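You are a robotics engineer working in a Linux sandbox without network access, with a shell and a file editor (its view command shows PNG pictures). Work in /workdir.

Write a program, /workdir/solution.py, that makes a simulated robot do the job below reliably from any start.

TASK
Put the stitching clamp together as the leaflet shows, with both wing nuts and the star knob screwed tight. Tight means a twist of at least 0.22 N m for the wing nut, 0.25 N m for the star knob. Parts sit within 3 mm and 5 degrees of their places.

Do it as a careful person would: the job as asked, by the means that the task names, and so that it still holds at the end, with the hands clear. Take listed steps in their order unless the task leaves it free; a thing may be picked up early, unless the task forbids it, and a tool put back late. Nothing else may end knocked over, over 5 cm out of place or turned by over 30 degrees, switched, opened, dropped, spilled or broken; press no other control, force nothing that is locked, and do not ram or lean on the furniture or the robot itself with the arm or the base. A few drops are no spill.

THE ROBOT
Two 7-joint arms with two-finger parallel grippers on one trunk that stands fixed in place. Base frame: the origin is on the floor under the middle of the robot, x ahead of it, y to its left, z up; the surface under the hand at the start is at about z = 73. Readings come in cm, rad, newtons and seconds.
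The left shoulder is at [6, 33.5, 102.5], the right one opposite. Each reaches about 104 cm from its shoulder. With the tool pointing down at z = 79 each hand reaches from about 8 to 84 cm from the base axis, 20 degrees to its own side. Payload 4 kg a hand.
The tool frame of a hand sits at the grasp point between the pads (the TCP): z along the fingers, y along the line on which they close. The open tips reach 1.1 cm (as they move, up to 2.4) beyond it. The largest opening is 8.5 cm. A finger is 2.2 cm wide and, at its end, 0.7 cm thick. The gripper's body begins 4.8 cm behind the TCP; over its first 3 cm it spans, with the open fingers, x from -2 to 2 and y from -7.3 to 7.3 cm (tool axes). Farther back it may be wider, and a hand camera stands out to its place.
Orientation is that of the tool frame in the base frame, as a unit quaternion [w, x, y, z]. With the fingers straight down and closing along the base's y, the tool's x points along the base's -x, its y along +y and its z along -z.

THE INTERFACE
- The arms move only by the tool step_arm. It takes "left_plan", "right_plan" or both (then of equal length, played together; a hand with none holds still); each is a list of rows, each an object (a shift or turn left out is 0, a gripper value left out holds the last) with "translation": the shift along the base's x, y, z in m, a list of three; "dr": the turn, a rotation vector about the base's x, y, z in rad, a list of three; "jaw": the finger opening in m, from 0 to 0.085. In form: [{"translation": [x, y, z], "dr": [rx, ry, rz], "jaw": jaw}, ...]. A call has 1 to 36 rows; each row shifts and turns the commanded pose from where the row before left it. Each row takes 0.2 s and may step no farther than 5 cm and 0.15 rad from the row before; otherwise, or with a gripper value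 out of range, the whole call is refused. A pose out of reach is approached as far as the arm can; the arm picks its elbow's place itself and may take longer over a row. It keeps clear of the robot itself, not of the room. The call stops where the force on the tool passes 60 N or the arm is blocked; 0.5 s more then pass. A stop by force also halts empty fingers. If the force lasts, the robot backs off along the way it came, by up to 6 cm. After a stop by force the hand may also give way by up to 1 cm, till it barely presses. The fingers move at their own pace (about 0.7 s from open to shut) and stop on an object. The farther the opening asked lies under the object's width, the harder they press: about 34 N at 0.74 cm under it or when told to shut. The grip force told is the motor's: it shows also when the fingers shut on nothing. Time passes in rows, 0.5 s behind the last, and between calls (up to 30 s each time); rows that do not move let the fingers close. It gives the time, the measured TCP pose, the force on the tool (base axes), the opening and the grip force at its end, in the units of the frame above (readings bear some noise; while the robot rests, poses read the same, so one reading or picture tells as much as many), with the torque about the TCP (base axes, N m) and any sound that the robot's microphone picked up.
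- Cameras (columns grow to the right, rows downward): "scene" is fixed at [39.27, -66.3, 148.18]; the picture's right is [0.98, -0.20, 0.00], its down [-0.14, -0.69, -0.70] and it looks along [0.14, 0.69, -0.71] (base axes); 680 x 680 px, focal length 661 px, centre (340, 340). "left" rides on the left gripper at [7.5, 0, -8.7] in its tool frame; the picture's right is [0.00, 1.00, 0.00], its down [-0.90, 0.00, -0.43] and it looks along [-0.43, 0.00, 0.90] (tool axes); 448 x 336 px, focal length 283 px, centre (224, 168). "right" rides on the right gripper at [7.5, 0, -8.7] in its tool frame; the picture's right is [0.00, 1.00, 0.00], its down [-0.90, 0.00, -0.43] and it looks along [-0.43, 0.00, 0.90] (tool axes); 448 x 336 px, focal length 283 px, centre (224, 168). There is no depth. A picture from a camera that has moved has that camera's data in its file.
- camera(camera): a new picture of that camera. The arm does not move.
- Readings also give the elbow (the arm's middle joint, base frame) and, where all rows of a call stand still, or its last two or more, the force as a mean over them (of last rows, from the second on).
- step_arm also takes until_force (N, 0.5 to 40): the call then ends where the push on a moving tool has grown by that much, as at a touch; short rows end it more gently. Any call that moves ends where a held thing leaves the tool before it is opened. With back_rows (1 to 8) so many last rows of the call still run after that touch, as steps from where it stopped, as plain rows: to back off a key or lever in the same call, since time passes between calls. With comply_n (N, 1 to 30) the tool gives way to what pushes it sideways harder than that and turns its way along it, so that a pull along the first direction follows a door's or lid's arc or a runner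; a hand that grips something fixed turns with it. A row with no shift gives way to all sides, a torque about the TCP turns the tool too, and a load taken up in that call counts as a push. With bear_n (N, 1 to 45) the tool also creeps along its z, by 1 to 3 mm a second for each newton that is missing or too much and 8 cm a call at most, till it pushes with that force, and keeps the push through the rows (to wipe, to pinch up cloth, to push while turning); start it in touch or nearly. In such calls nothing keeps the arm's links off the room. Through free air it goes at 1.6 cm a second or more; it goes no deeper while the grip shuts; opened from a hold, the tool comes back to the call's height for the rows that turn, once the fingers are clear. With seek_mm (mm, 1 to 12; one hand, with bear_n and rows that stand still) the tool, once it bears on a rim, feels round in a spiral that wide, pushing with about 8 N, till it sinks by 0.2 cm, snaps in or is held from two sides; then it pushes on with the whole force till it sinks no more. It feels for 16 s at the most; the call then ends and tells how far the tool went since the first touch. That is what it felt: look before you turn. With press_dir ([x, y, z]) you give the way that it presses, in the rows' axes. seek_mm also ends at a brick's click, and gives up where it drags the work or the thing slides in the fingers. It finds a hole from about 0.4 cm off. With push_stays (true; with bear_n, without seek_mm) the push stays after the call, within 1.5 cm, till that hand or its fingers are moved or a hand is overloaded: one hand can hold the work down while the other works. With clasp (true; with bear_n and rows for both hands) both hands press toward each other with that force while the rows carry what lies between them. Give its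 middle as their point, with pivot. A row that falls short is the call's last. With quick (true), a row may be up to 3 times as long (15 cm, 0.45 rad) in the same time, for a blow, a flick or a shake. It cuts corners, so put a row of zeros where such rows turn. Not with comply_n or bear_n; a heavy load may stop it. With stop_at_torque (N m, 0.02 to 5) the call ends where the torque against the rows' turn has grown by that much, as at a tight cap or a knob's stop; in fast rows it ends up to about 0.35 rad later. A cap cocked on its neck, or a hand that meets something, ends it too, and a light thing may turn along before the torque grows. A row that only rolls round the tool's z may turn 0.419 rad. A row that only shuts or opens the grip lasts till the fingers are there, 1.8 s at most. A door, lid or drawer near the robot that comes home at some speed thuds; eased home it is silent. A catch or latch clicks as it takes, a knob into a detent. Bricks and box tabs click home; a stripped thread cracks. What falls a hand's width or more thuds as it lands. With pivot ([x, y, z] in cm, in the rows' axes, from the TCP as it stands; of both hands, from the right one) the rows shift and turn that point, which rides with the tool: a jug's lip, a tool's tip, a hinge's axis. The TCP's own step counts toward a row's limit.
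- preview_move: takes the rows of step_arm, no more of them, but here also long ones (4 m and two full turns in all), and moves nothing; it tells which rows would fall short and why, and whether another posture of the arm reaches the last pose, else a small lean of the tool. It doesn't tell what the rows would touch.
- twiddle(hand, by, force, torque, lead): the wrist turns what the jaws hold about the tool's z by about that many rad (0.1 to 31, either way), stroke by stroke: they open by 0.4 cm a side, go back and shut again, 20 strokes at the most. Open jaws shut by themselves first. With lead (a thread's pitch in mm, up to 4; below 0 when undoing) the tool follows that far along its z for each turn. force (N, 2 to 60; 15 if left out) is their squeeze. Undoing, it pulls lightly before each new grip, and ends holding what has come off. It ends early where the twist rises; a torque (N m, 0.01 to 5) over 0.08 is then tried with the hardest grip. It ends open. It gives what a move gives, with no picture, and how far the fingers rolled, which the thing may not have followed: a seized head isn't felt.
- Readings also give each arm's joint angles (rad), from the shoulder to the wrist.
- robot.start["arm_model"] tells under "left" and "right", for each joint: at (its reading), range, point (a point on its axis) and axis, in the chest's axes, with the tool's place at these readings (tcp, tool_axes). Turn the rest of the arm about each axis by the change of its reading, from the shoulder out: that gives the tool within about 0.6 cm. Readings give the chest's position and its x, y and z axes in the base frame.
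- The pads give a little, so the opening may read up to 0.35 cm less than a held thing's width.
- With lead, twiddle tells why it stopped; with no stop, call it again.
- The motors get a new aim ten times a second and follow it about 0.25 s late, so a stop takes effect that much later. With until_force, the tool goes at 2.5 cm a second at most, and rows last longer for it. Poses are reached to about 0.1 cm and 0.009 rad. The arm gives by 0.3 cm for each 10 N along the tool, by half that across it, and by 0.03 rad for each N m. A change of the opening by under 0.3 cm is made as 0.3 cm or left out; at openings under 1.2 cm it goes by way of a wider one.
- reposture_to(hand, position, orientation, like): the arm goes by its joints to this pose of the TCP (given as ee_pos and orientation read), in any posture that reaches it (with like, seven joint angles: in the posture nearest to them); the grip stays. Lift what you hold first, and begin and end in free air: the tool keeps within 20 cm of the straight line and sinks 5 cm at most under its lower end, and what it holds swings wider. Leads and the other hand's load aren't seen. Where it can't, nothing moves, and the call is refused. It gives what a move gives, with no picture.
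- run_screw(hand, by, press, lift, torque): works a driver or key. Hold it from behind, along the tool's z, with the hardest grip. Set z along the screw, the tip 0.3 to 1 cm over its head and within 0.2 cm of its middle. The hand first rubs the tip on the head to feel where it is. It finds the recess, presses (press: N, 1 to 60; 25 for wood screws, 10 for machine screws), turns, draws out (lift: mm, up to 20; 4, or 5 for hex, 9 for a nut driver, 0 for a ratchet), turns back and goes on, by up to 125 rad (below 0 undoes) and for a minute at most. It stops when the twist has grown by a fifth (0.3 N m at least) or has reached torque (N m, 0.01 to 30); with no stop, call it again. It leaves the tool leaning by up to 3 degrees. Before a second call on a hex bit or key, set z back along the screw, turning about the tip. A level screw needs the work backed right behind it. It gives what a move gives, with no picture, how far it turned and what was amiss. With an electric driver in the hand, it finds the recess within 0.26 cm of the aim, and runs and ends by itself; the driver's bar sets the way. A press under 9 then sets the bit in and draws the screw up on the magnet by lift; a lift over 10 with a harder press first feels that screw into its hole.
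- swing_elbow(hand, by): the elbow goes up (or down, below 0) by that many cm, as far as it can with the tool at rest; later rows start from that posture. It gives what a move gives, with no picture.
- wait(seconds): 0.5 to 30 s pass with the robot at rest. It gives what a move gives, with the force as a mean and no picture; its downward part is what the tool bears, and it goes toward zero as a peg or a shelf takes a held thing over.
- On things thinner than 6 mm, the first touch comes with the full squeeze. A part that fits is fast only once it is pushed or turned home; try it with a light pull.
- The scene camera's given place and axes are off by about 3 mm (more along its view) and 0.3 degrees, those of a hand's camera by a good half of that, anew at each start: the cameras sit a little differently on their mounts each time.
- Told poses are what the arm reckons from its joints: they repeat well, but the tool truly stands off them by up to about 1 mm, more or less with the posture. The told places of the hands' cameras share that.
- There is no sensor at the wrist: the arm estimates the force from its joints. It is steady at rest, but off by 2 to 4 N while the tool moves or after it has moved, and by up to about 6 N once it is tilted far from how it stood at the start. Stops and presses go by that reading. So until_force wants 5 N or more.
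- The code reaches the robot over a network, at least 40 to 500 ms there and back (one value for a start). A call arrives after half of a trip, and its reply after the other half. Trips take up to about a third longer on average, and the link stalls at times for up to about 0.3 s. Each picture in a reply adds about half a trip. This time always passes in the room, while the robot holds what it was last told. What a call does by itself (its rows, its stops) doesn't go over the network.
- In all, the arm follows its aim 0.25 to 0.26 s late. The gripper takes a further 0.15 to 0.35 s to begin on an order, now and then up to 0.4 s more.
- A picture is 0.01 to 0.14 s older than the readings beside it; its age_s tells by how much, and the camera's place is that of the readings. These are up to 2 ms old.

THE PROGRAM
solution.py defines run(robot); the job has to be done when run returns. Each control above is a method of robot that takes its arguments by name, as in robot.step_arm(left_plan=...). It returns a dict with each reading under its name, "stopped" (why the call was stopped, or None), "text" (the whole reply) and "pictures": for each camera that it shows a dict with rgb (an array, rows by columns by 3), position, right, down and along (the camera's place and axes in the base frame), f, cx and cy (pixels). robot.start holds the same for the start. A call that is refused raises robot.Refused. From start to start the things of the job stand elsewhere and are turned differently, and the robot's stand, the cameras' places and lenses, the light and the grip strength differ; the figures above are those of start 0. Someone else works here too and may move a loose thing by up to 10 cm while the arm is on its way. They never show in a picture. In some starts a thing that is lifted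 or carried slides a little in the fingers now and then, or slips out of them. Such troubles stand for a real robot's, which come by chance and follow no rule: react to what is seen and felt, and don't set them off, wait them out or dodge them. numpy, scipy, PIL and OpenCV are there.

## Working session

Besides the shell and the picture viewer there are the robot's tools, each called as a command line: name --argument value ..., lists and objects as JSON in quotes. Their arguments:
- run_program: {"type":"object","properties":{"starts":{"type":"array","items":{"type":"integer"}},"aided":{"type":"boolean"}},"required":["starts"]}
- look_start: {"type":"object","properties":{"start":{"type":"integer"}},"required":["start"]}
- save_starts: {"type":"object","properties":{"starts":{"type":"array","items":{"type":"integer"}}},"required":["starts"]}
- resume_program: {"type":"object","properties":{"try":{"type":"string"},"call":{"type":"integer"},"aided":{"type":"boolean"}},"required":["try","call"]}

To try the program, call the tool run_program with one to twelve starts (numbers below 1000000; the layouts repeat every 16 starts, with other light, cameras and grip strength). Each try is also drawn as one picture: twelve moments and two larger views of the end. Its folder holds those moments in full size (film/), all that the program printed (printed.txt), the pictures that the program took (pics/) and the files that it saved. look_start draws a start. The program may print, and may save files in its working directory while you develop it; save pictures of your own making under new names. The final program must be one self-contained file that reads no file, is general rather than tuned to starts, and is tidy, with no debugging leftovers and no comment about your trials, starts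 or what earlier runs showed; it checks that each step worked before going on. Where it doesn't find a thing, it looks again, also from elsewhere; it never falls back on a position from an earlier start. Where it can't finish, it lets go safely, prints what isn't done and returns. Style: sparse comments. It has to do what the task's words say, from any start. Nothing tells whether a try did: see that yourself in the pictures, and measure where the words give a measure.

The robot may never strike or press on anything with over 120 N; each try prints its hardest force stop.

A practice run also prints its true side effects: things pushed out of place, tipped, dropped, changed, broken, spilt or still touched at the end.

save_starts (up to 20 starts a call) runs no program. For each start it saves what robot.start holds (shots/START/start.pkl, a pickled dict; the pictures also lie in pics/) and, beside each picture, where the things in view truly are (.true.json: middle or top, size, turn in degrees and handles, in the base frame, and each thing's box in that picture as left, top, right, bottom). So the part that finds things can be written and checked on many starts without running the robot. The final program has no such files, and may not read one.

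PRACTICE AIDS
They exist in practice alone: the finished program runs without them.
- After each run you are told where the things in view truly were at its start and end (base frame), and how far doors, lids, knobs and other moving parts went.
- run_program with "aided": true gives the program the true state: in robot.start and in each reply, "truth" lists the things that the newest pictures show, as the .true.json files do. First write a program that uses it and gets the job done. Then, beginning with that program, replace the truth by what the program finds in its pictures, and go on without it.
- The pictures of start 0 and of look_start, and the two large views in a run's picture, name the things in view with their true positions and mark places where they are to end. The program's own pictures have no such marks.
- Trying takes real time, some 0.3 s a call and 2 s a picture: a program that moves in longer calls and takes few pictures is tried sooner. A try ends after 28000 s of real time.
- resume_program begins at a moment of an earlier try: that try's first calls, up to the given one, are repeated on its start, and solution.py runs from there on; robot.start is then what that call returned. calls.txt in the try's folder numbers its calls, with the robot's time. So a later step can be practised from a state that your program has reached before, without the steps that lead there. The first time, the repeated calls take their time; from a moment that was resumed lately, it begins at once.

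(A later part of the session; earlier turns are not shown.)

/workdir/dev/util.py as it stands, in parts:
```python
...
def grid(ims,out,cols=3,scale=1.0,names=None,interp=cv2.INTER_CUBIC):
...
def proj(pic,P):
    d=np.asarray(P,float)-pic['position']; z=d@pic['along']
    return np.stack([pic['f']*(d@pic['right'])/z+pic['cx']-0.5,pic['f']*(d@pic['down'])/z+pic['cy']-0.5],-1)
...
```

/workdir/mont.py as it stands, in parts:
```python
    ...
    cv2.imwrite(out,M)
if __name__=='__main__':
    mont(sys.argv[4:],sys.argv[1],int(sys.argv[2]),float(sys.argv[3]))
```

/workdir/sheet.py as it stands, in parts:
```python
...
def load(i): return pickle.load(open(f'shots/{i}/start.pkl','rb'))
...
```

View /workdir/v/a.png

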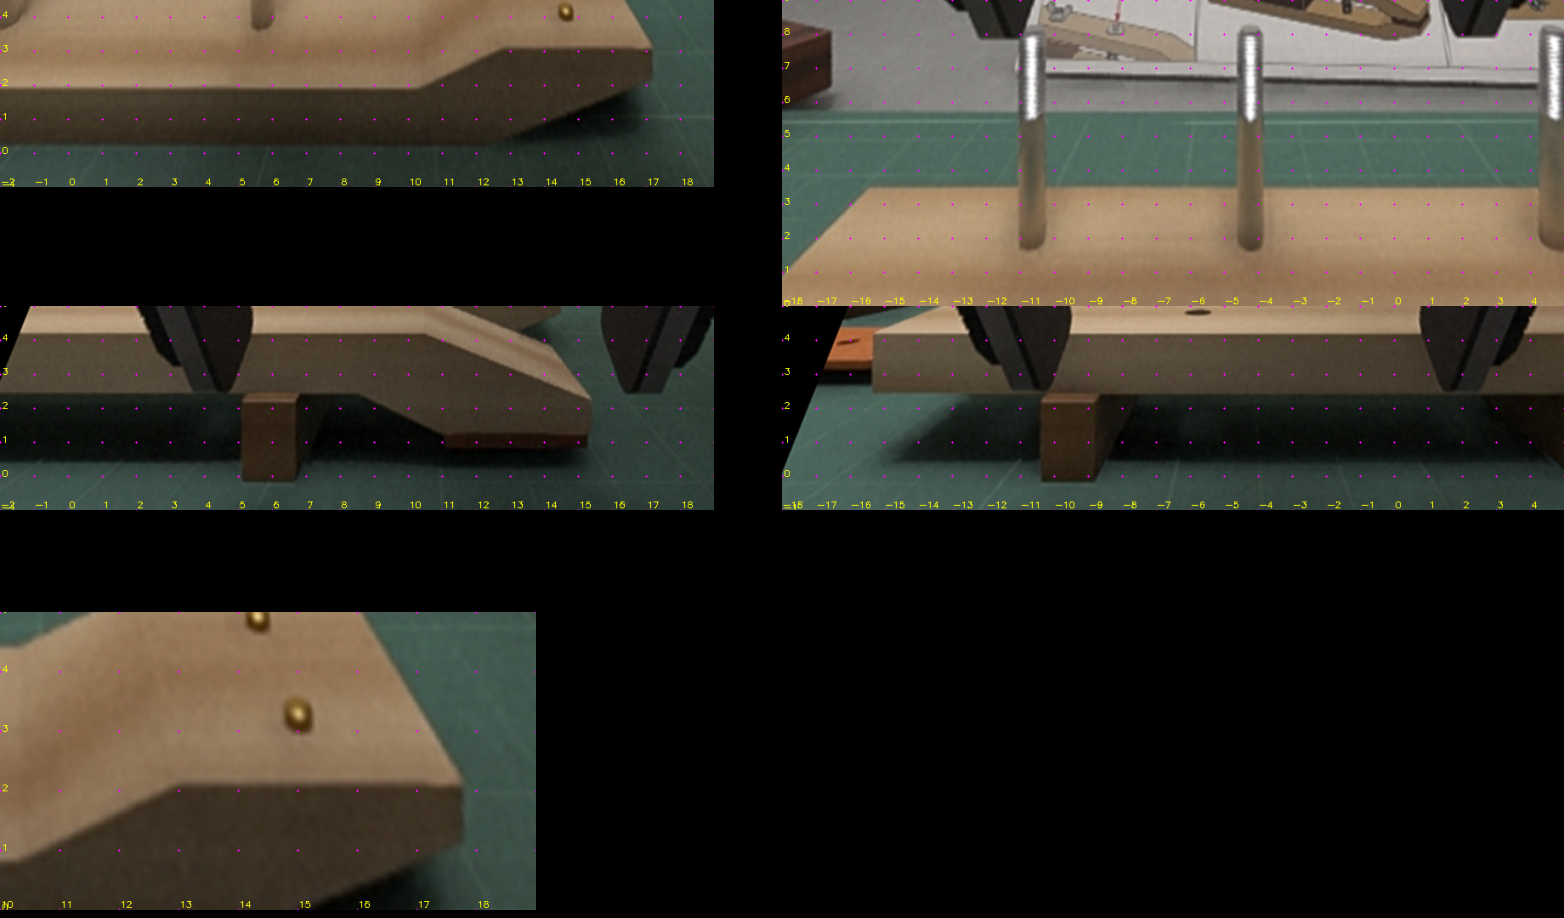

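```bash
cd /workdir; python3 - <<'E'
import sys; sys.path.insert(0,'dev')
from util import *
from scipy.spatial.transform import Rotation as Rot
ims=[];nm=[]
for i in range(16):
    s=pickle.load(open(f'shots/{i}/start.pkl','rb'))
    out=f'{i} '
    for h in('left','right'):
        p=s['pictures'][h]; q=s[h+'_orientation']; R=Rot.from_quat(q[1:]+q[:1]).as_matrix()
        out+=f"{h[0]} {np.round(s[h+'_ee_pos'],0)} {np.round(R.T@(p['position']-s[h+'_ee_pos']),2)} {np.round(R.T@p['along'],3)} r{np.round(R.T@p['right'],3)[[0,2]]} f{p['f']} "
        if i<8: ims.append(p['rgb'][190:260,90:360]); nm.append(f'{i}{h}')
    print(out, s['pictures']['scene']['f'])
grid(ims,'v/a.png',4,1.5,nm)
E
```

```text
0 l [ 41.  21. 110.] [ 7.61  0.1  -8.64] [-0.431 -0.     0.903] r[0.001 0.001] f282.9 r [ 44. -12. 110.] [ 7.62  0.   -8.8 ] [-0.431  0.     0.902] r[ 0. -0.] f282.9  660.8
1 l [ 44.  14. 109.] [ 7.61  0.01 -8.63] [-0.432  0.001  0.902] r[-0.001 -0.001] f282.9 r [ 49. -24. 106.] [ 7.57 -0.05 -8.8 ] [-0.43  -0.     0.903] r[0.001 0.001] f282.9  630.6
2 l [ 52.  17. 102.] [ 7.36 -0.03 -8.63] [-0.428  0.001  0.904] r[ 0. -0.] f282.9 r [ 48. -26. 105.] [ 7.42  0.1  -8.74] [-0.429 -0.001  0.903] r[-0.     0.001] f282.9  722.1
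3 l [ 48.  26. 107.] [ 7.6   0.18 -8.61] [-0.431 -0.002  0.903] r[-0.001  0.001] f282.9 r [ 50. -20. 104.] [ 7.65  0.03 -8.8 ] [-0.43  -0.002  0.903] r[-0.002  0.001] f282.9  934.1
4 l [ 49.  24. 104.] [ 7.32  0.04 -8.6 ] [-0.429 -0.     0.903] r[0.001 0.001] f282.9 r [ 52. -16. 101.] [ 7.42  0.13 -8.77] [-0.43  -0.     0.903] r[0.001 0.001] f282.9  615.7
5 l [ 45.   9. 108.] [ 7.64 -0.09 -8.63] [-0.431 -0.     0.902] r[-0.002 -0.001] f282.9 r [ 52. -35. 102.] [ 7.52 -0.12 -8.75] [-0.432 -0.001  0.902] r[-0.     0.001] f282.9  934.1
6 l [ 52.  35. 101.] [ 7.63 -0.   -8.67] [-0.432  0.001  0.902] r[ 0.001 -0.   ] f282.9 r [ 45.  -9. 110.] [ 7.57 -0.08 -8.79] [-0.431  0.     0.902] r[0.001 0.   ] f282.9  934.1
7 l [ 41.  20. 108.] [ 7.6  -0.15 -8.62] [-0.43  -0.     0.903] r[0. 0.] f282.9 r [ 42. -19. 110.] [ 7.46 -0.11 -8.79] [-0.43  -0.002  0.903] r[-0.     0.002] f282.9  723.8
8 l [ 51.  18. 102.] [ 7.61 -0.04 -8.67] [-0.428 -0.001  0.904] r[-0.     0.001] f282.9 r [ 47. -28. 102.] [ 7.53 -0.11 -8.74] [-0.428 -0.     0.904] r[0.    0.001] f282.9  696.2
9 l [ 38.   3. 102.] [ 7.35 -0.02 -8.63] [-0.431 -0.001  0.902] r[-0.001  0.001] f282.9 r [ 44. -41. 107.] [ 7.42  0.07 -8.77] [-0.43   0.001  0.903] r[-0.    -0.001] f282.9  795.9
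10 l [ 50.  21. 102.] [ 7.53  0.16 -8.61] [-0.429  0.001  0.903] r[-0.    -0.001] f282.9 r [ 44. -14. 106.] [ 7.64  0.08 -8.78] [-0.429 -0.002  0.903] r[-0.002  0.002] f282.9  934.1
11 l [ 38.   3. 106.] [ 7.42  0.15 -8.61] [-0.429  0.001  0.903] r[ 0.    -0.001] f282.9 r [ 49. -50. 101.] [ 7.55  0.14 -8.8 ] [-0.428  0.     0.904] r[-0.    -0.001] f282.9  759.6
12 l [ 52.  17. 103.] [ 7.39 -0.05 -8.65] [-0.431  0.     0.902] r[-0.001 -0.001] f282.9 r [ 54. -33. 100.] [ 7.38  0.06 -8.77] [-0.431 -0.001  0.902] r[0.    0.001] f282.9  780.2
13 l [ 51.  36. 104.] [ 7.63 -0.04 -8.63] [-0.429 -0.     0.903] r[-0.  0.] f282.9 r [ 44. -15. 106.] [ 7.58 -0.11 -8.77] [-0.43  -0.001  0.903] r[0.    0.001] f282.9  934.1
14 l [ 53.  30. 104.] [ 7.67  0.02 -8.62] [-0.431  0.     0.902] r[-0.001 -0.   ] f282.9 r [ 52. -15. 101.] [ 7.59 -0.09 -8.78] [-0.431  0.     0.903] r[-0.002 -0.001] f282.9  776.9
15 l [ 48.  25. 106.] [ 7.36 -0.12 -8.59] [-0.431  0.001  0.902] r[ 0.002 -0.001] f282.9 r [ 42. -19. 109.] [ 7.33  0.04 -8.8 ] [-0.43   0.     0.903] r[-0.    -0.001] f282.9  925.4
```

View /workdir/v/a.png

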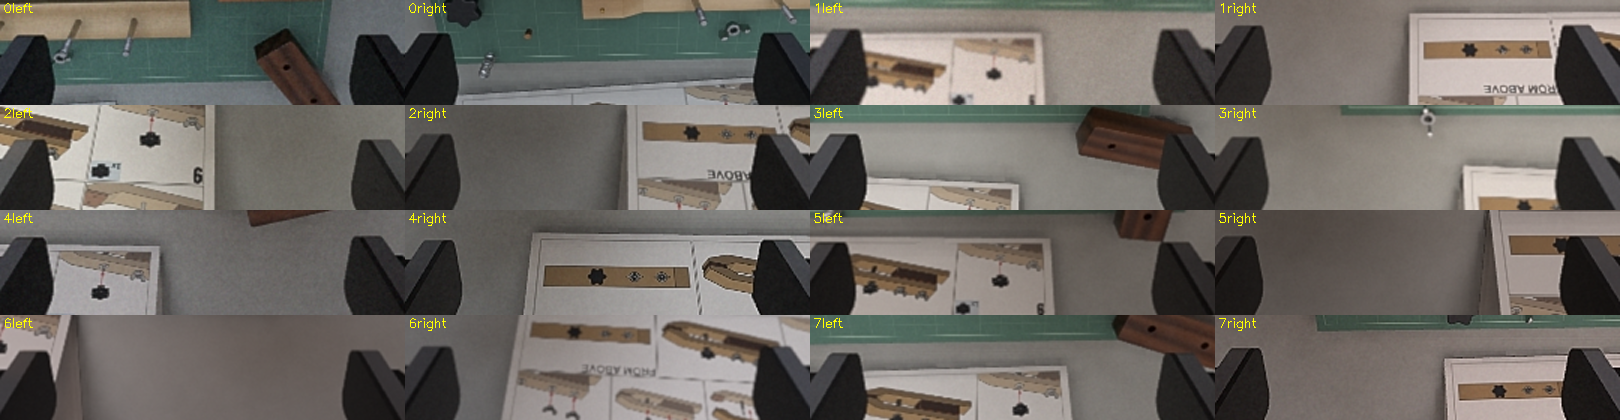

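```bash
cd /workdir; python3 - <<'E'
import sys; sys.path.insert(0,'dev')
from util import *
S={n:p for n,p,t in pickle.load(open('runs/002_start2/x_shots.pkl','rb'))}
T=pickle.load(open('runs/003_start2/x_shots.pkl','rb'))
def crop(p,c,r=2.6,n=260):
    u=proj(p,c); k=r*p['f']/((np.array(c)-p['position'])@p['along'])
    g=np.linspace(-k,k,n); X,Y=np.meshgrid(g+u[0],g+u[1])
    im=cv2.remap(p['rgb'],X.astype('f4'),Y.astype('f4'),cv2.INTER_CUBIC)
    return (255*(im/255.)**0.7).astype('u1')
nut=(40.9,-28.2,75.5);nut2=(29.9,-36.8,74);kn=(55.6,-24.8,75.7);sp=(47.7,-22.8,76.2)
ims=[crop(S['s_spring'],nut),crop(S['nut'],nut),crop(S['spring'],nut),crop(S['washer'],nut),crop(T[14]['pic'],nut),crop(S['washer'],nut2),
crop(S['s_knob'],kn,3),crop(S['s_spring'],kn,3),crop(S['knob'],kn,3),crop(S['s_knob'],sp),crop(S['s_spring'],sp),crop(S['s_dj'],(33,-21.4,75.4),2),
crop(S['washer'],(33,-26.9,75.4),1.6),crop(S['s_bj'],(46.5,-4.35,82),1.5),crop(S['tip'],(46.5,-4.35,82),1.5),crop(S['tip'],(46.5,-14.65,77.8),2),crop(S['s_spring'],(46.5,-14.65,77.8),2),crop(S['s_knob'],(52.5,-24,75),2)]
grid(ims,'v/a.png',6,1)
E
```

```text
(no output)
```

View /workdir/v/a.png

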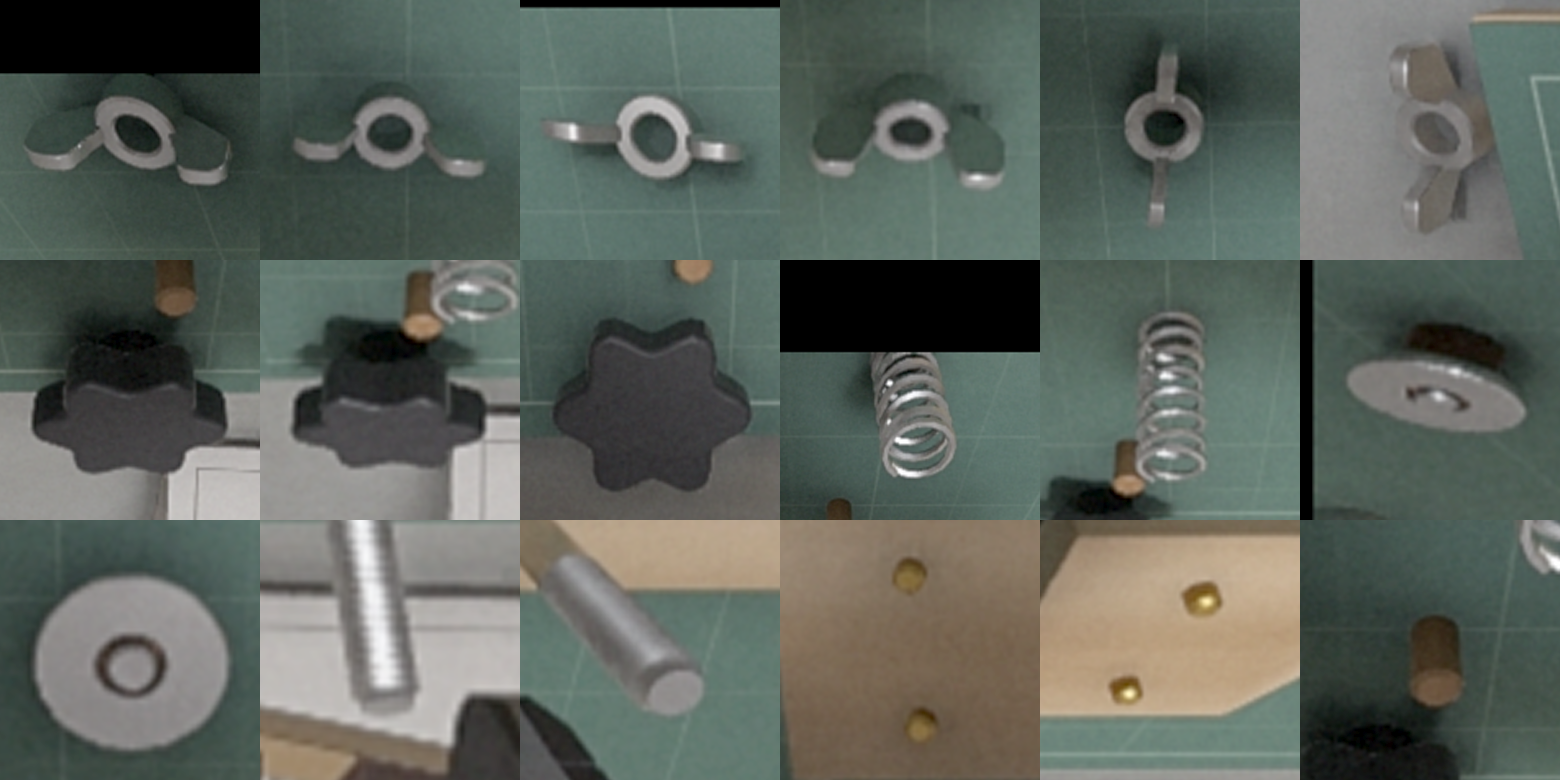

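```bash
mkdir -p /workdir/dev/src; cd /workdir/dev; cat > src/a_geom.py <<'E'
"""Assembles the stitching clamp. Lengths are in cm, angles in rad, poses are 4 x 4 matrices."""
import itertools
import math

import cv2
import numpy as np
from scipy.spatial import ConvexHull
from scipy.spatial.transform import Rotation

X, Y, Z = np.eye(3)
DOWN = np.diag([-1.0, 1.0, -1.0])


# ---------------------------------------------------------------- poses

def turn(vector):
    return cv2.Rodrigues(np.asarray(vector, float))[0]


def turn_of(R):
    return Rotation.from_matrix(R).as_rotvec()


def pose(p=(0, 0, 0), R=np.eye(3)):
    T = np.eye(4)
    T[:3, :3], T[:3, 3] = R, p
    return T


def flat_pose(x, y, z, yaw):
    return pose((x, y, z), turn(Z * yaw))


def inverse(T):
    return pose(-T[:3, :3].T @ T[:3, 3], T[:3, :3].T)


def carry(T, points):
    return np.asarray(points, float) @ T[:3, :3].T + T[:3, 3]


def shifted(T, by):
    return pose(T[:3, 3] + by, T[:3, :3])


def yaw_of(T):
    return math.atan2(T[1, 0], T[0, 0])


def tilt_of(T):
    return math.acos(np.clip(T[2, 2], -1, 1))


def wrapped(angle, period=2 * math.pi):
    return (angle + period / 2) % period - period / 2


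def unit(v):
    return v / (np.linalg.norm(v, axis=-1, keepdims=True) + 1e-12)


def norm(v):
    return float(np.linalg.norm(v))
E
cat > src/b_shape.py <<'E'


# ---------------------------------------------------------------- shapes

def circle(r, n=24, x=0.0, y=0.0):
    a = np.arange(n) * 2 * math.pi / n
    return np.stack([x + r * np.cos(a), y + r * np.sin(a)], 1)


def rounded(length, width, r):
    a = np.linspace(0, math.pi / 2, 5)
    corner = np.stack([length / 2 - r + r * np.cos(a), width / 2 - r + r * np.sin(a)], 1)
    return np.vstack([corner, corner[::-1] * [-1, 1], -corner, corner[::-1] * [1, -1]])


def at_height(outline, z):
    return np.column_stack([outline, np.full(len(outline), z)])


def box_corners(x0, x1, y0, y1, z0, z1):
    return np.array(list(itertools.product((x0, x1), (y0, y1), (z0, z1))), float)


def half_spaces(points):
    return np.unique(ConvexHull(points).equations.round(5), axis=0)


def hidden_by(solids, points, eye, shrink=0.04):
    """Which points have a convex solid between them and the eye."""
    hidden = np.zeros(len(points), bool)
    for planes in solids:
        here = points @ planes[:, :3].T + planes[:, 3] + shrink
        there = planes[:, :3] @ eye + planes[:, 3] + shrink
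        t = here / (here - there + 1e-12)
        enter = np.where(here > 0, np.where(there < 0, t, 2), 0).max(1)
        leave = np.where((here <= 0) & (there > 0), t, 1).min(1)
        hidden |= enter < leave
    return hidden


class Shape:
    """Samples along a part's edges, each with its tangent and the normals of its two faces."""

    def __init__(self, step):
        self.step, self.rows, self.solids, self.corners = step, [], [], []

    def edge(self, a, b, n1, n2, weight=1.0, crease=None):
        length = norm(b - a)
        n = max(1, round(length / self.step))
        sharp = n1 @ n2 < 0.7 if crease is None else crease
        for t in (np.arange(n) + 0.5) / n:
            self.rows.append([*(a + t * (b - a)), *unit(b - a), *n1, *n2, sharp, weight * length / n / self.step])

    def loft(self, low, high, rims=(1.0, 1.0), sides=1.0, solid=True):
        axis = unit(high.mean(0) - low.mean(0))
        low2, high2 = np.roll(low, -1, 0), np.roll(high, -1, 0)
        if np.cross(low - low.mean(0), low2 - low.mean(0)).sum(0) @ axis < 0:
            return self.loft(low[::-1], high[::-1], rims, sides, solid)
        normals = unit(np.cross(low2 - low, high - low))
        for i, n in enumerate(normals):
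            for a, b, other, weight in ((low[i], high[i], normals[i - 1], sides), (low[i], low2[i], -axis, rims[0]),
                                        (high[i], high2[i], axis, rims[1])):
                if weight:
                    self.edge(a, b, n, other, weight)
        self.corners.append(np.vstack([low, high]))
        if solid:
            self.solids.append(half_spaces(self.corners[-1]))
        return self

    def prism(self, outline, z0, z1, **how):
        return self.loft(at_height(outline, z0), at_height(outline, z1), **how)

    def slab(self, profile, thickness, **how):
        faces = [np.insert(np.array(profile, float), 1, y, axis=1) for y in (-thickness / 2, thickness / 2)]
        return self.loft(*faces, **how)

    def ring(self, outline, z, facing=1, weight=1.0):
        points = at_height(outline, z)
        for a, b in zip(points, np.roll(points, -1, 0)):
            self.edge(a, b, Z * facing, Z * facing, weight, crease=True)
        return self

    def blocks(self, *corner_sets):
        self.solids += [half_spaces(np.array(c, float)) for c in corner_sets]
        return self

    def done(self):
        rows = np.array(self.rows, float)
        self.points, self.tangents, self.n1, self.n2 = (rows[:, i:i + 3] for i in (0, 3, 6, 9))
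        self.sharp, self.weights = rows[:, 12] > 0, rows[:, 13]
        corners = np.vstack(self.corners)
        self.hull = corners[ConvexHull(corners).vertices]
        self.middle = (corners.min(0) + corners.max(0)) / 2
        return self

    def visible(self, eye):
        ray = eye - self.points
        front1, front2 = (ray * self.n1).sum(1) > 0, (ray * self.n2).sum(1) > 0
        index = np.flatnonzero(np.where(self.sharp, front1 | front2, front1 != front2))
        return index[~hidden_by(self.solids, self.points[index], eye)]
E
cat > off_fit.py <<'E'
exec(open('/workdir/dev/src/a_geom.py').read()); exec(open('/workdir/dev/src/b_shape.py').read())
import pickle,sys
sys.path.insert(0,'/workdir/dev')
from util import grid
from scipy.optimize import least_squares
class V:
    def __init__(s,pic):
        s.rgb=pic['rgb']; s.f=pic['f']; s.c0=np.array([pic['cx']-.5,pic['cy']-.5])
        R=Rotation.from_matrix(np.stack([pic['right'],pic['down'],pic['along']],1)).as_matrix()
        s.told=pose(pic['position'],R); s.T=s.told
        im=cv2.GaussianBlur(s.rgb.astype('f4'),(0,0),0.6)
        im=np.sqrt(im+20)*20
        s.gx=cv2.Scharr(im,-1,1,0)/32; s.gy=cv2.Scharr(im,-1,0,1)/32
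        dark=cv2.medianBlur(s.rgb.max(2),5)<50
        dark[:185]=0
        n,lab=cv2.connectedComponents(dark.astype('u1'))
        s.mask=cv2.dilate(np.isin(lab,[l for l in (lab[-3,3],lab[-3,-3],lab[-20,20],lab[-20,-20]) if l]).astype('u1'),np.ones((21,21)))>0
    def proj(s,P,T=None):
        q=carry(inverse(s.T if T is None else T),P); return q[...,:2]/q[...,2:]*s.f+s.c0
    def search(s,uv,n,reach):
        o=np.arange(-reach,reach+.01,0.25); t=n[:,::-1]*[1,-1]
        g=0
        for k in(-1,0,1):
            m=(uv[:,None]+o[None,:,None]*n[:,None]+k*t[:,None]).astype('f4')
            g=g+cv2.remap(s.gx,m[...,0],m[...,1],cv2.INTER_CUBIC)*n[:,None,:1]+cv2.remap(s.gy,m[...,0],m[...,1],cv2.INTER_CUBIC)*n[:,None,1:]
        mag=np.linalg.norm(g,axis=2)/3
        peak=(mag[:,1:-1]>=mag[:,:-2])&(mag[:,1:-1]>mag[:,2:])
        sc=np.where(peak,np.sqrt(mag[:,1:-1])*np.exp(-.5*(o[1:-1]/reach)**2),0)
        j=sc.argmax(1)+1; i=np.arange(len(j))
        a,b,c=mag[i,j-1],mag[i,j],mag[i,j+1]
        d=o[j]+0.25*np.clip(0.5*(a-c)/(a-2*b+c-1e-9),-1,1)
        return d,np.where(sc.max(1)>0,b,0)
def correspond(v,sh,T,reach,thr=4,mask=True):
    idx=sh.visible(carry(inverse(T),v.T[:3,3]))
    P=carry(T,sh.points[idx]); uv=v.proj(P); t=unit(v.proj(P+0.01*sh.tangents[idx]@T[:3,:3].T)-uv); n=t[:,::-1]*[1,-1]
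    ok=(uv[:,0]>4)&(uv[:,0]<443)&(uv[:,1]>4)&(uv[:,1]<331)
    idx,uv,n=idx[ok],uv[ok],n[ok]
    if mask:
        ok=~v.mask[uv[:,1].astype(int),uv[:,0].astype(int)]; idx,uv,n=idx[ok],uv[ok],n[ok]
    if len(idx)==0: return idx,uv,n,np.zeros(0)
    d,m=v.search(uv,n,reach); ok=m>thr
    return idx[ok],(uv+d[:,None]*n)[ok],n[ok],(sh.weights[idx]*np.minimum(m/12,1))[ok]
def overlay(v,items,scale=3,box=None):
    im=cv2.resize((255*(v.rgb/255.)**0.75).astype('u1'),None,fx=scale,fy=scale,interpolation=cv2.INTER_CUBIC)
    allp=[]
    for sh,T in items:
        idx=sh.visible(carry(inverse(T),v.T[:3,3])); uv=(v.proj(carry(T,sh.points[idx]))+.5)*scale-.5
        for u in uv:
            if 0<=u[0]<im.shape[1]-1 and 0<=u[1]<im.shape[0]-1: im[int(u[1]+.5),int(u[0]+.5)]=(255,0,0)
        allp.append(uv)
    if box:
        c=np.vstack(allp).mean(0); x=int(np.clip(c[0]-box/2,0,im.shape[1]-box)); y=int(np.clip(c[1]-box/2,0,im.shape[0]-box)); im=im[y:y+box,x:x+box]
    return im
E
cat > off1.py <<'E'
exec(open('/workdir/dev/off_fit.py').read())
S=pickle.load(open('/workdir/runs/003_start2/x_shots.pkl','rb'))
S0=pickle.load(open('/workdir/runs/002_start2/x_shots.pkl','rb'))
hand=sys.argv[1]
class Fixed(Shape):
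    counts={}
    def __init__(s,step,key): super().__init__(step); s.key=key; s.k=0
    def edge(s,a,b,n1,n2,weight=1.0,crease=None):
        s.k+=1; n=Fixed.counts.setdefault((s.key,s.k),max(1,round(norm(b-a)/s.step)))
        sharp=n1@n2<0.7 if crease is None else crease
        for t in (np.arange(n)+.5)/n: s.rows.append([*(a+t*(b-a)),*unit(b-a),*n1,*n2,sharp,weight])
def base(p):
    s=Fixed(0.4,'b'); L=17.25
    s.slab([(-L,0),(p['b_r0'],0),(L,p['b_tl']),(L,p['b_th']),(p['b_r2'],p['b_th']),(p['b_r1'],p['b_t']),(-L,p['b_t'])],p['b_w'],solid=False)
    s.blocks(box_corners(-L,12.4,-2.48,2.48,0,1.78),[(x,y,z) for x,z in[(10.3,1.78),(12.5,0),(L,2.2),(L,3.05),(12.8,3.05)] for y in(-2.48,2.48)])
    for k in'012':
        s.prism(circle(p['b_r'],24,p['b_x'+k]),5.7,p['b_top']-0.15,rims=(0,0)); s.ring(circle(p['b_rt'],12,p['b_x'+k]),p['b_top'])
    for y in(-1,1): s.prism(circle(p['p_r'],12,p['p_x'],y*p['p_y']),p['b_th'],p['p_top'])
    return s.done()
def drilled(p):
    s=Fixed(0.4,'d'); L=15.5
    s.slab([(-L,0),(p['d_r1'],0),(p['d_r2'],-1.3),(L,-1.3),(L,p['d_tl']),(p['d_r0'],1.8),(-L,1.8)],p['d_w'],solid=False)
    s.blocks(box_corners(-L,10.5,-2.48,2.48,0,1.78),[(x,y,z) for x,z in[(8.6,0),(11,-1.3),(L,-1.3),(L,-0.4),(10.6,1.78)] for y in(-2.48,2.48)])
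    for k in'012': s.ring(circle(p['d_r'],16,p['d_x'+k]),1.8)
    return s.done()
def washer(p):
    s=Fixed(0.2,'w'); s.prism(circle(p['w_R'],36),0,0.2); s.ring(circle(p['w_r'],16),0.2); return s.done()
def plate(k,t):
    def f(p):
        s=Fixed(0.3,k); s.prism(rounded(p[k+'_l'],p[k+'_w'],p[k+'_c']),0,t,rims=(0.3,1))
        for i in'01': s.ring(circle(p[k+'_r'],16,p[k+'_x'+i],p[k+'_y']),t)
        return s.done()
    return f
h=-math.pi/2
if hand=='right':
    P=dict(b_r0=12.5,b_tl=2.2,b_th=3.1,b_r2=12.7,b_r1=10.2,b_t=1.8,b_w=5,b_r=.4,b_rt=.3,b_top=8.15,b_x0=-10.75,b_x1=-4.25,b_x2=4.75,p_r=.25,p_x=15.05,p_y=1.3,p_top=3.45,
      d_r1=8.5,d_r2=11,d_tl=-.4,d_r0=10.7,d_w=5,d_r=.45,d_x0=-12.5,d_x1=-6,d_x2=3,w_R=1.2,w_r=.44)
    objs=[(base,[46.5,.35,74.5,h]),(drilled,[35.5,.6,76.9,h]),(washer,[33,-21.4,75.3,0]),(washer,[33,-26.9,75.3,0]),(washer,[33,-32.4,75.3,0])]
    views=[V(s['pic']) for s in S[7:36]]+[V(p) for n,p,t in S0 if n in('washer','tip','bolt','bolt2','dj','s_dj','s_dj2','s_bj','s_bj2','s_spring')]
else:
    P=dict(a_l=5,a_w=4.3,a_c=.5,a_r=.28,a_x0=-1.3,a_x1=1.3,a_y=0,s_l=12.5,s_w=5,s_c=.4,s_r=.45,s_x0=-3.25,s_x1=3.25,s_y=0,k_l=12.5,k_w=5,k_c=.4,k_r=.45,k_x0=-3.25,k_x1=3.25,k_y=0)
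    objs=[(plate('a',.4),[33,27.1,75.3,h]),(plate('s',.4),[42,27.1,75.3,h]),(plate('k',3),[55.1,31.3,74.5,math.radians(157)])]
    views=[V(s['pic']) for s in S[36:]]+[V(p) for n,p,t in S0 if n in('pad','shim','spacer')]
keys=list(P); nk=len(keys); no=len(objs); nv=len(views)
x=np.r_[[P[k] for k in keys],np.ravel([o[1] for o in objs]),np.zeros(6),np.zeros(6*nv)]; x0=x.copy()
sig=np.r_[np.full(nk,.3),np.tile([.3,.3,.3,.05],no),[.2]*3,[.005]*3,np.tile([.02]*3+[.0005]*3,nv)]
cache={}
def unpack(x):
    p=dict(zip(keys,x[:nk])); key=x[:nk].tobytes()
    if key not in cache: cache[key]={f:f(p) for f in set(o[0] for o in objs)}
    sh=[cache[key][o[0]] for o in objs]
    Ts=[flat_pose(*x[nk+4*i:nk+4*i+4]) for i in range(no)]
    m=x[nk+4*no:][:6]; e=x[nk+4*no+6:].reshape(-1,6)
    cams=[v.told@pose(m[:3],turn(m[3:]))@pose(e[i,:3],turn(e[i,3:])) for i,v in enumerate(views)]
    return sh,Ts,cams
for reach in(7,5,3,2,1.5,1.5):
    sh,Ts,cams=unpack(x)
    for v,c in zip(views,cams): v.T=c
    C=[(i,j,*correspond(v,sh[j],Ts[j],reach)) for i,v in enumerate(views) for j in range(no)]; C=[c for c in C if len(c[2])]
    def res(x):
        sh,Ts,cams=unpack(x)
        return np.concatenate([((views[i].proj(carry(Ts[j],sh[j].points[idx]),cams[i])-uv)*n).sum(1) for i,j,idx,uv,n,w in C])
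    W=np.concatenate([c[5] for c in C]); r=res(x)
    J=np.stack([(res(x+np.eye(len(x))[k]*sig[k]*1e-2)-r)/1e-2 for k in range(len(x))],1)
    d=np.zeros(len(x))
    for it in range(8):
        rr=r+J@d; w=W/(1+(rr/(reach/4))**2)/0.5**2/4
        d=-np.linalg.solve((J.T*w)@J+np.eye(len(x)),(J.T*w)@r+(x-x0)/sig)
    x=x+d*sig; print(reach,len(r),np.median(abs(res(x))))
print({k:round(v,3) for k,v in zip(keys,x.tolist())}); print(x[nk:nk+4*no].reshape(-1,4).round(3)); print('mount',x[nk+4*no:][:6].round(4))
e=x[nk+4*no+6:].reshape(-1,6); print('view rms',e.std(0).round(4),abs(e).max(0).round(4))
pickle.dump(x[nk+4*no:][:6],open(f'/workdir/dev/mount_{hand}.pkl','wb'))
E
time python3 off1.py right; python3 off1.py left
```

```text
7 10927 0.2594477938198632
5 10163 0.19846762569009876
3 10085 0.15487024204972086
2 10123 0.14465233973819666
1.5 9880 0.13614201694097372
1.5 9867 0.1360814374897667
{'b_r0': 12.272, 'b_tl': 1.961, 'b_th': 2.908, 'b_r2': 12.777, 'b_r1': 10.225, 'b_t': 1.686, 'b_w': 5.002, 'b_r': 0.393, 'b_rt': 0.308, 'b_top': 8.104, 'b_x0': -10.744, 'b_x1': -4.251, 'b_x2': 4.752, 'p_r': 0.28, 'p_x': 15.002, 'p_y': 1.294, 'p_top': 3.07, 'd_r1': 8.485, 'd_r2': 11.216, 'd_tl': -0.198, 'd_r0': 10.502, 'd_w': 5.037, 'd_r': 0.432, 'd_x0': -12.502, 'd_x1': -6.014, 'd_x2': 2.981, 'w_R': 1.19, 'w_r': 0.447}
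[[ 46.599   0.399  74.623  -1.57 ]
 [ 35.612   0.624  76.971  -1.571]
 [ 33.122 -21.359  75.398   0.   ]
 [ 33.122 -26.851  75.406  -0.   ]
 [ 33.121 -32.345  75.405  -0.001]]
mount [-0.02   0.038 -0.106 -0.001  0.003 -0.002]
view rms [0.012 0.014 0.006 0.    0.    0.   ] [0.032 0.038 0.013 0.    0.001 0.   ]
7 4092 0.23284207439619686
5 4059 0.14229513431037116
3 4050 0.131538910545851
2 3940 0.12505688845143664
1.5 3893 0.12394820224404247
1.5 3893 0.1243373082520189
{'a_l': 4.994, 'a_w': 4.296, 'a_c': 0.476, 'a_r': 0.295, 'a_x0': -1.29, 'a_x1': 1.3, 'a_y': -0.004, 's_l': 12.517, 's_w': 5.014, 's_c': 0.377, 's_r': 0.459, 's_x0': -3.249, 's_x1': 3.25, 's_y': -0.007, 'k_l': 12.477, 'k_w': 4.977, 'k_c': 0.325, 'k_r': 0.445, 'k_x0': -3.271, 'k_x1': 3.252, 'k_y': 0.006}
[[33.2   27.056 75.403 -1.57 ]
 [42.202 27.065 75.357 -1.57 ]
 [55.33  31.271 74.518  2.744]]
mount [-0.073  0.015  0.066  0.002  0.002 -0.003]
view rms [0.012 0.017 0.009 0.    0.    0.   ] [0.025 0.034 0.022 0.    0.    0.   ]
real	0m14.468s
user	0m15.529s
sys	0m0.694s
```

```bash
cd /workdir/dev; cat > off2.py <<'E'
exec(open('/workdir/dev/off_fit.py').read())
S=pickle.load(open('/workdir/runs/003_start2/x_shots.pkl','rb'))
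S0=pickle.load(open('/workdir/runs/002_start2/x_shots.pkl','rb'))
src=open('/workdir/dev/off1.py').read(); exec(src[src.index('class Fixed'):src.index('def base')])
m=pickle.load(open('mount_right.pkl','rb')); M=pose(m[:3],turn(m[3:]))
def tool(st,h):
    q=st[h+'_orientation']; return pose(st[h+'_ee_pos'],Rotation.from_quat(q[1:]+q[:1]).as_matrix())
def solve(P,build,items,sig,reaches=(6,4,3,2,1.5),mask=True):
    keys=list(P); x=np.array([P[k] for k in keys],float); x0=x.copy(); sg=np.array([sig.get(k,.3) for k in keys])
    for reach in reaches:
        B=build(dict(zip(keys,x))); C=[(i,*correspond(v,*B[i],reach,mask=mask)) for i,v in enumerate(items)]; C=[c for c in C if len(c[1])]
        def res(x):
            B=build(dict(zip(keys,x))); return np.concatenate([((items[i].proj(carry(B[i][1],B[i][0].points[idx]))-uv)*n).sum(1) for i,idx,uv,n,w in C])
        W=np.concatenate([c[4] for c in C]); r=res(x)
        J=np.stack([(res(x+np.eye(len(x))[k]*sg[k]*1e-2)-r)/1e-2 for k in range(len(x))],1); d=np.zeros(len(x))
        for it in range(8):
            rr=r+J@d; w=W/(1+(rr/(reach/4))**2)
            d=-np.linalg.solve((J.T*w)@J+np.eye(len(x)),(J.T*w)@r+(x-x0)/sg)
        x=x+d*sg
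    print(len(r),np.median(abs(res(x))),{k:round(v,3) for k,v in zip(keys,x.tolist())}); return dict(zip(keys,x))
if __name__=='__main__':
  vs=[V(s['pic']) for s in S[:7]]
  for v in vs: v.T=v.told@M
  print('mount',(inverse(tool(S[0]['state'],'right'))@vs[0].T).round(4))
  ws=[s['state']['right_width'] for s in S[:7]]
  def fingers(p):
    out=[]
    for i,w in enumerate(ws[:6]):
        s=Fixed(0.1,'f')
        for sg in(-1,1):
            y0=sg*(w/2+p['dy'])+p['y']; y1=y0+sg*p['th']; z=p[f't{i}']; a=np.array
            s.edge(a([1.1,y0+sg*.1,z]),a([1.1,y1-sg*.1,z]),X,X,crease=True)
            s.edge(a([.9,y0,z]),a([-.9,y0,z]),X,X,crease=True)
            s.edge(a([p['xb'],y0,z-.3]),a([p['xb'],y0,z-3]),X,X,crease=True)
            s.edge(a([1.1,y1,z-.2]),a([1.1,y1,z-1.2]),X,X,crease=True)
        s.corners.append(box_corners(0,1,0,1,0,1))
        out.append((s.done(),tool(S[i]['state'],'right')))
    return out
  p=solve(dict(dy=0,y=0,th=.7,xb=-1.1,t0=1.1,t1=1.65,t2=2.0,t3=2.25,t4=2.38,t5=2.4),fingers,vs[:6],{},mask=False)
  print(ws)
  B=fingers(p)
  grid([overlay(v,[b])[540:1008,250:1100] for v,b in list(zip(vs,B))[0:6:2]+[(vs[5],B[5])]],'/workdir/v/a.png',2,.9)
E
python3 off2.py
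```

```text
mount [[ 0.002 -0.903 -0.43   7.441]
 [ 1.     0.001  0.002  0.07 ]
 [-0.002 -0.43   0.903 -8.892]
 [ 0.     0.     0.     1.   ]]
620 0.15770695751701738 {'dy': 0.008, 'y': 0.078, 'th': 0.611, 'xb': -1.151, 't0': 1.021, 't1': 1.605, 't2': 1.967, 't3': 2.155, 't4': 2.405, 't5': 2.173}
[8.51, 7.04, 5.52, 4.0, 2.53, 1.21, 0.0]
```

View /workdir/v/a.png

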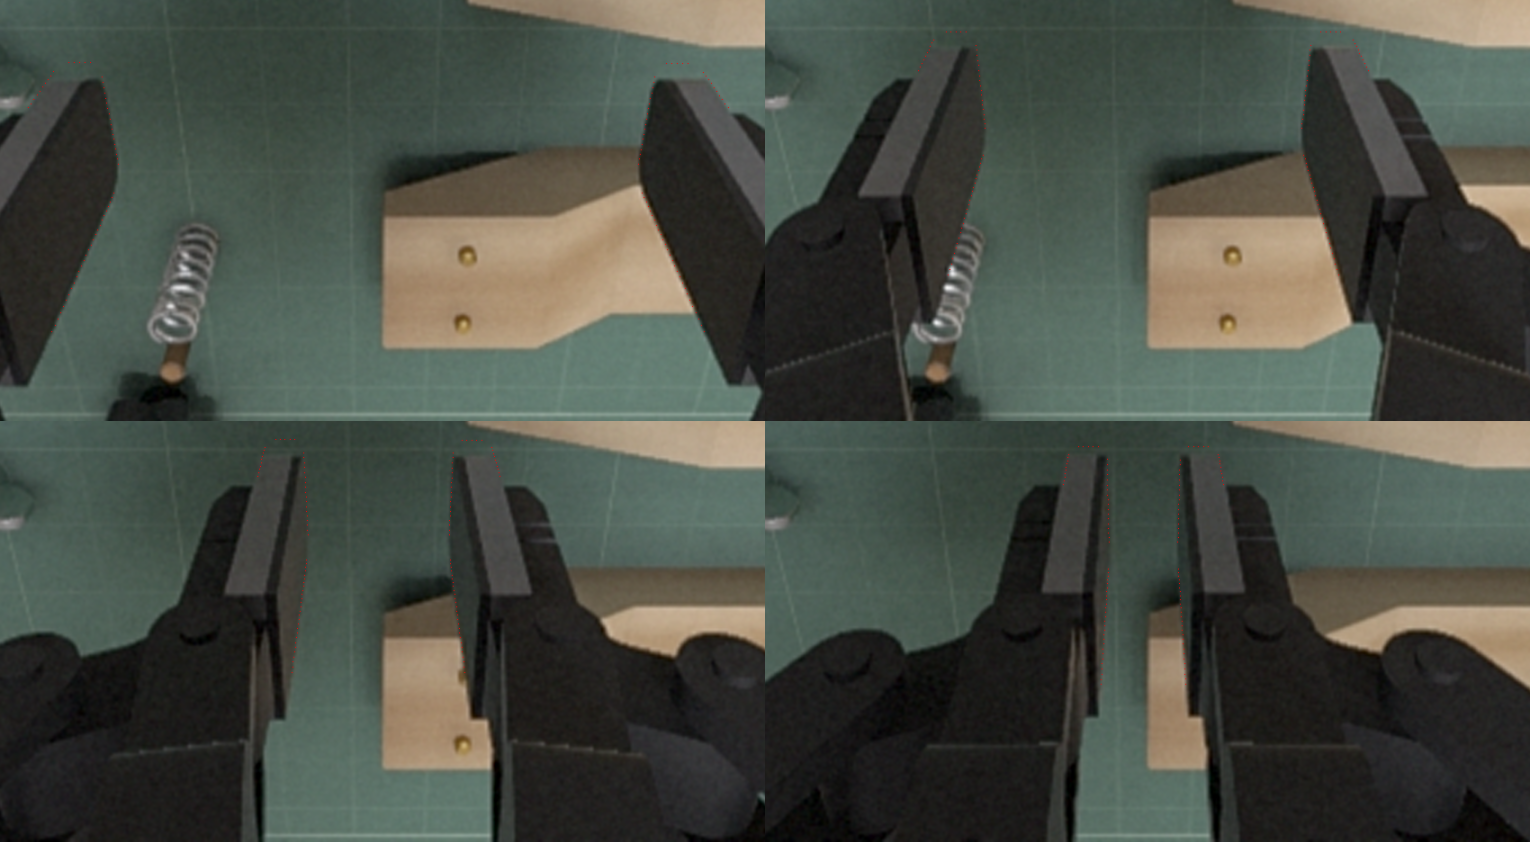

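```bash
cd /workdir/dev; cat > off3.py <<'E'
__name__='x'; exec(open('/workdir/dev/off2.py').read())
def washer():
    s=Shape(0.2); s.prism(circle(1.2,36),0,0.2); s.ring(circle(.445,16),0.2); return s.done()
def drilled():
    s=Shape(0.4); L=15.5
    s.slab([(-L,0),(8.5,0),(11.1,-1.2),(L,-1.2),(L,-.2),(10.5,1.8),(-L,1.8)],5,solid=False)
    s.blocks(box_corners(-L,10.5,-2.48,2.48,0,1.78))
    for x in(-12.5,-6,3): s.ring(circle(.44,16,x),1.8)
    return s.done()
def base():
    s=Shape(.4);L=17.25
    s.slab([(-L,0),(12.25,0),(L,2.0),(L,3.0),(12.75,3.0),(10.25,1.8),(-L,1.8)],5,solid=False)
    s.blocks(box_corners(-L,12.2,-2.48,2.48,0,1.78),[(x,y,z) for x,z in[(10.3,1.78),(12.25,0),(L,2.0),(L,3.0),(12.8,3.0)] for y in(-2.48,2.48)])
    for x in(-10.75,-4.25,4.75): s.prism(circle(.4,24,x),5.7,8.05,rims=(0,0)); s.ring(circle(.31,12,x),8.2)
    return s.done()
def group(idx,objs):
    vs=[V(S[i]['pic']) for i in idx]; items=[v for v in vs for o in objs]
    P=dict(mx=0,my=0,mz=0,rx=0,ry=0,rz=0,tx=0,ty=0); sg=dict(mx=.2,my=.2,mz=.001,rx=.004,ry=.004,rz=.004,tx=.003,ty=.003)
    for j,o in enumerate(objs):
        for k,val in zip('xyza',o[1]): P[f'{k}{j}']=val
        sg[f'a{j}']=.03
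    def build(p):
        for v in vs: v.T=v.told@pose([p['mx'],p['my'],p['mz']],turn([p['rx'],p['ry'],p['rz']]))
        return [(o[0],flat_pose(*[p[f'{k}{j}'] for k in'xyza'])@pose(R=turn([p['tx'],p['ty'],0]))) for v in vs for j,o in enumerate(objs)]
    p=solve(P,build,items,sg); build(p)
    Mt=inverse(tool(S[idx[0]]['state'],'right'))@vs[0].T; print('  mount',Mt[:3,3].round(3),'pixel of (0,0,2)',vs[0].proj(carry(tool(S[idx[0]]['state'],'right'),[0,0,2.])).round(2))
W=washer();D=drilled();Bs=base();h=-math.pi/2
ws=[(W,[33.1,y,75.3,0]) for y in(-21.4,-26.9,-32.4)]
group(range(7,13),ws)
group(range(24,28),[(Bs,[46.6,.4,74.5,h])])
group(range(28,32),[(Bs,[46.6,.4,74.5,h]),(D,[35.6,.6,76.9,h])])
group(range(32,36),[(Bs,[46.6,.4,74.5,h]),(D,[35.6,.6,76.9,h])])
# fingers across starts: 2D shift of the silhouette
for i in range(16):
    s=pickle.load(open(f'/workdir/shots/{i}/start.pkl','rb')); out=str(i)
    for hd in('left','right'):
        v=V(s['pictures'][hd]); Tt=tool(s,hd); g=v.rgb.astype(float).mean(2)
        def cross(prof):
            d=np.abs(np.diff(cv2.GaussianBlur(prof[None],(0,0),1)[0])); j=d[1:-1].argmax()+1; a,b,c=d[j-1:j+2]; return j+.5+.5*(a-c)/(a-2*b+c)
        l=115+cross(g[232:238,115:140].mean(0)); r=310+cross(g[232:238,310:335].mean(0))
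        t=np.mean([200+cross(g[200:222,int(x)-2:int(x)+3].mean(1)) for x in(l-12,r+12)])
        e=v.proj(carry(Tt,[[-.2,-4.25,1.1],[-.2,4.25,1.1],[1.1,4.6,1.1]]))
        out+=f' | {hd} mid {(l+r)/2:.1f} gap {r-l:.1f} top {t:.1f} ; told mid {e[:2,0].mean():.1f} gap {e[1,0]-e[0,0]:.1f} top {e[2,1]:.1f}'
    print(out)
E
python3 off3.py
```

```text
1128 0.3394385528534323 {'mx': 0.042, 'my': -0.058, 'mz': -0.0, 'rx': -0.001, 'ry': -0.002, 'rz': -0.001, 'tx': 0.0, 'ty': 0.0, 'x0': 33.139, 'y0': -21.322, 'z0': 75.149, 'a0': -0.0, 'x1': 33.125, 'y1': -26.853, 'z1': 75.168, 'a1': 0.001, 'x2': 33.114, 'y2': -32.385, 'z2': 75.171, 'a2': -0.0}
  mount [ 7.43   0.131 -8.76 ] pixel of (0,0,2) [221.56 212.74]
621 0.16118470628324613 {'mx': 0.016, 'my': 0.073, 'mz': -0.0, 'rx': 0.005, 'ry': 0.001, 'rz': 0.0, 'tx': -0.002, 'ty': -0.001, 'x0': 46.604, 'y0': 0.39, 'z0': 74.348, 'a0': -1.572}
  mount [ 7.563  0.064 -8.806] pixel of (0,0,2) [222.09 215.95]
1844 0.16526733338373556 {'mx': 0.005, 'my': -0.022, 'mz': -0.0, 'rx': -0.002, 'ry': 0.001, 'rz': 0.0, 'tx': -0.002, 'ty': -0.001, 'x0': 46.565, 'y0': 0.366, 'z0': 74.446, 'a0': -1.572, 'x1': 35.62, 'y1': 0.648, 'z1': 76.942, 'a1': -1.573}
  mount [ 7.503 -0.057 -8.76 ] pixel of (0,0,2) [225.14 213.65]
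1826 0.1665082689844346 {'mx': 0.015, 'my': 0.025, 'mz': -0.0, 'rx': 0.0, 'ry': 0.001, 'rz': 0.0, 'tx': 0.002, 'ty': -0.001, 'x0': 46.607, 'y0': 0.365, 'z0': 74.391, 'a0': -1.572, 'x1': 35.604, 'y1': 0.633, 'z1': 76.894, 'a1': -1.573}
  mount [ 7.608  0.098 -8.775] pixel of (0,0,2) [221.29 215.97]
0 | left mid 224.2 gap 199.4 top 212.8 ; told mid 221.2 gap 197.8 top 208.6 | right mid 223.4 gap 199.3 top 211.6 ; told mid 223.4 gap 195.5 top 206.4
1 | left mid 223.1 gap 191.2 top 209.1 ; told mid 223.1 gap 197.9 top 208.3 | right mid 221.4 gap 189.2 top 206.5 ; told mid 224.6 gap 195.9 top 206.0
2 | left mid 224.7 gap 201.1 top 212.8 ; told mid 224.1 gap 199.9 top 204.1 | right mid 222.9 gap 194.7 top 206.9 ; told mid 221.6 gap 197.8 top 203.7
3 | left mid 224.3 gap 195.1 top 205.3 ; told mid 220.0 gap 198.3 top 208.6 | right mid 220.7 gap 192.9 top 211.1 ; told mid 223.6 gap 195.3 top 207.4
4 | left mid 222.1 gap 194.8 top 207.5 ; told mid 222.6 gap 200.5 top 203.8 | right mid 224.2 gap 195.1 top 209.6 ; told mid 220.5 gap 197.3 top 203.1
5 | left mid 218.8 gap 199.5 top 211.0 ; told mid 225.9 gap 197.7 top 209.0 | right mid 220.5 gap 198.8 top 207.0 ; told mid 226.4 gap 196.8 top 204.8
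6 | left mid 222.0 gap 193.8 top 213.4 ; told mid 223.4 gap 197.2 top 208.2 | right mid 223.8 gap 197.2 top 208.6 ; told mid 225.3 gap 196.0 top 205.6
7 | left mid 223.9 gap 196.0 top 215.0 ; told mid 227.1 gap 198.3 top 208.9 | right mid 223.1 gap 197.2 top 211.7 ; told mid 226.5 gap 196.8 top 203.8
8 | left mid 225.6 gap 198.5 top 210.6 ; told mid 224.7 gap 197.5 top 208.9 | right mid 218.8 gap 205.8 top 215.8 ; told mid 226.1 gap 197.1 top 206.3
9 | left mid 222.2 gap 191.6 top 209.5 ; told mid 224.3 gap 199.8 top 203.2 | right mid 222.7 gap 194.6 top 206.0 ; told mid 221.7 gap 197.3 top 202.9
10 | left mid 226.8 gap 202.7 top 213.9 ; told mid 219.5 gap 198.9 top 207.7 | right mid 226.1 gap 196.2 top 209.3 ; told mid 222.4 gap 195.7 top 207.8
11 | left mid 222.9 gap 193.1 top 206.4 ; told mid 219.5 gap 199.7 top 205.5 | right mid 224.4 gap 193.6 top 212.2 ; told mid 220.1 gap 196.1 top 205.9
12 | left mid 224.5 gap 195.7 top 211.4 ; told mid 224.6 gap 199.2 top 203.6 | right mid 228.0 gap 195.2 top 210.2 ; told mid 222.4 gap 197.5 top 202.1
13 | left mid 220.1 gap 195.8 top 209.4 ; told mid 224.6 gap 198.0 top 209.5 | right mid 224.7 gap 202.3 top 214.5 ; told mid 226.2 gap 196.2 top 206.6
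14 | left mid 223.6 gap 193.9 top 204.7 ; told mid 223.0 gap 197.7 top 209.9 | right mid 222.5 gap 196.7 top 210.1 ; told mid 225.7 gap 196.0 top 206.1
15 | left mid 227.1 gap 199.0 top 210.5 ; told mid 226.0 gap 200.4 top 204.0 | right mid 221.8 gap 197.4 top 210.2 ; told mid 222.5 gap 197.5 top 200.9
```

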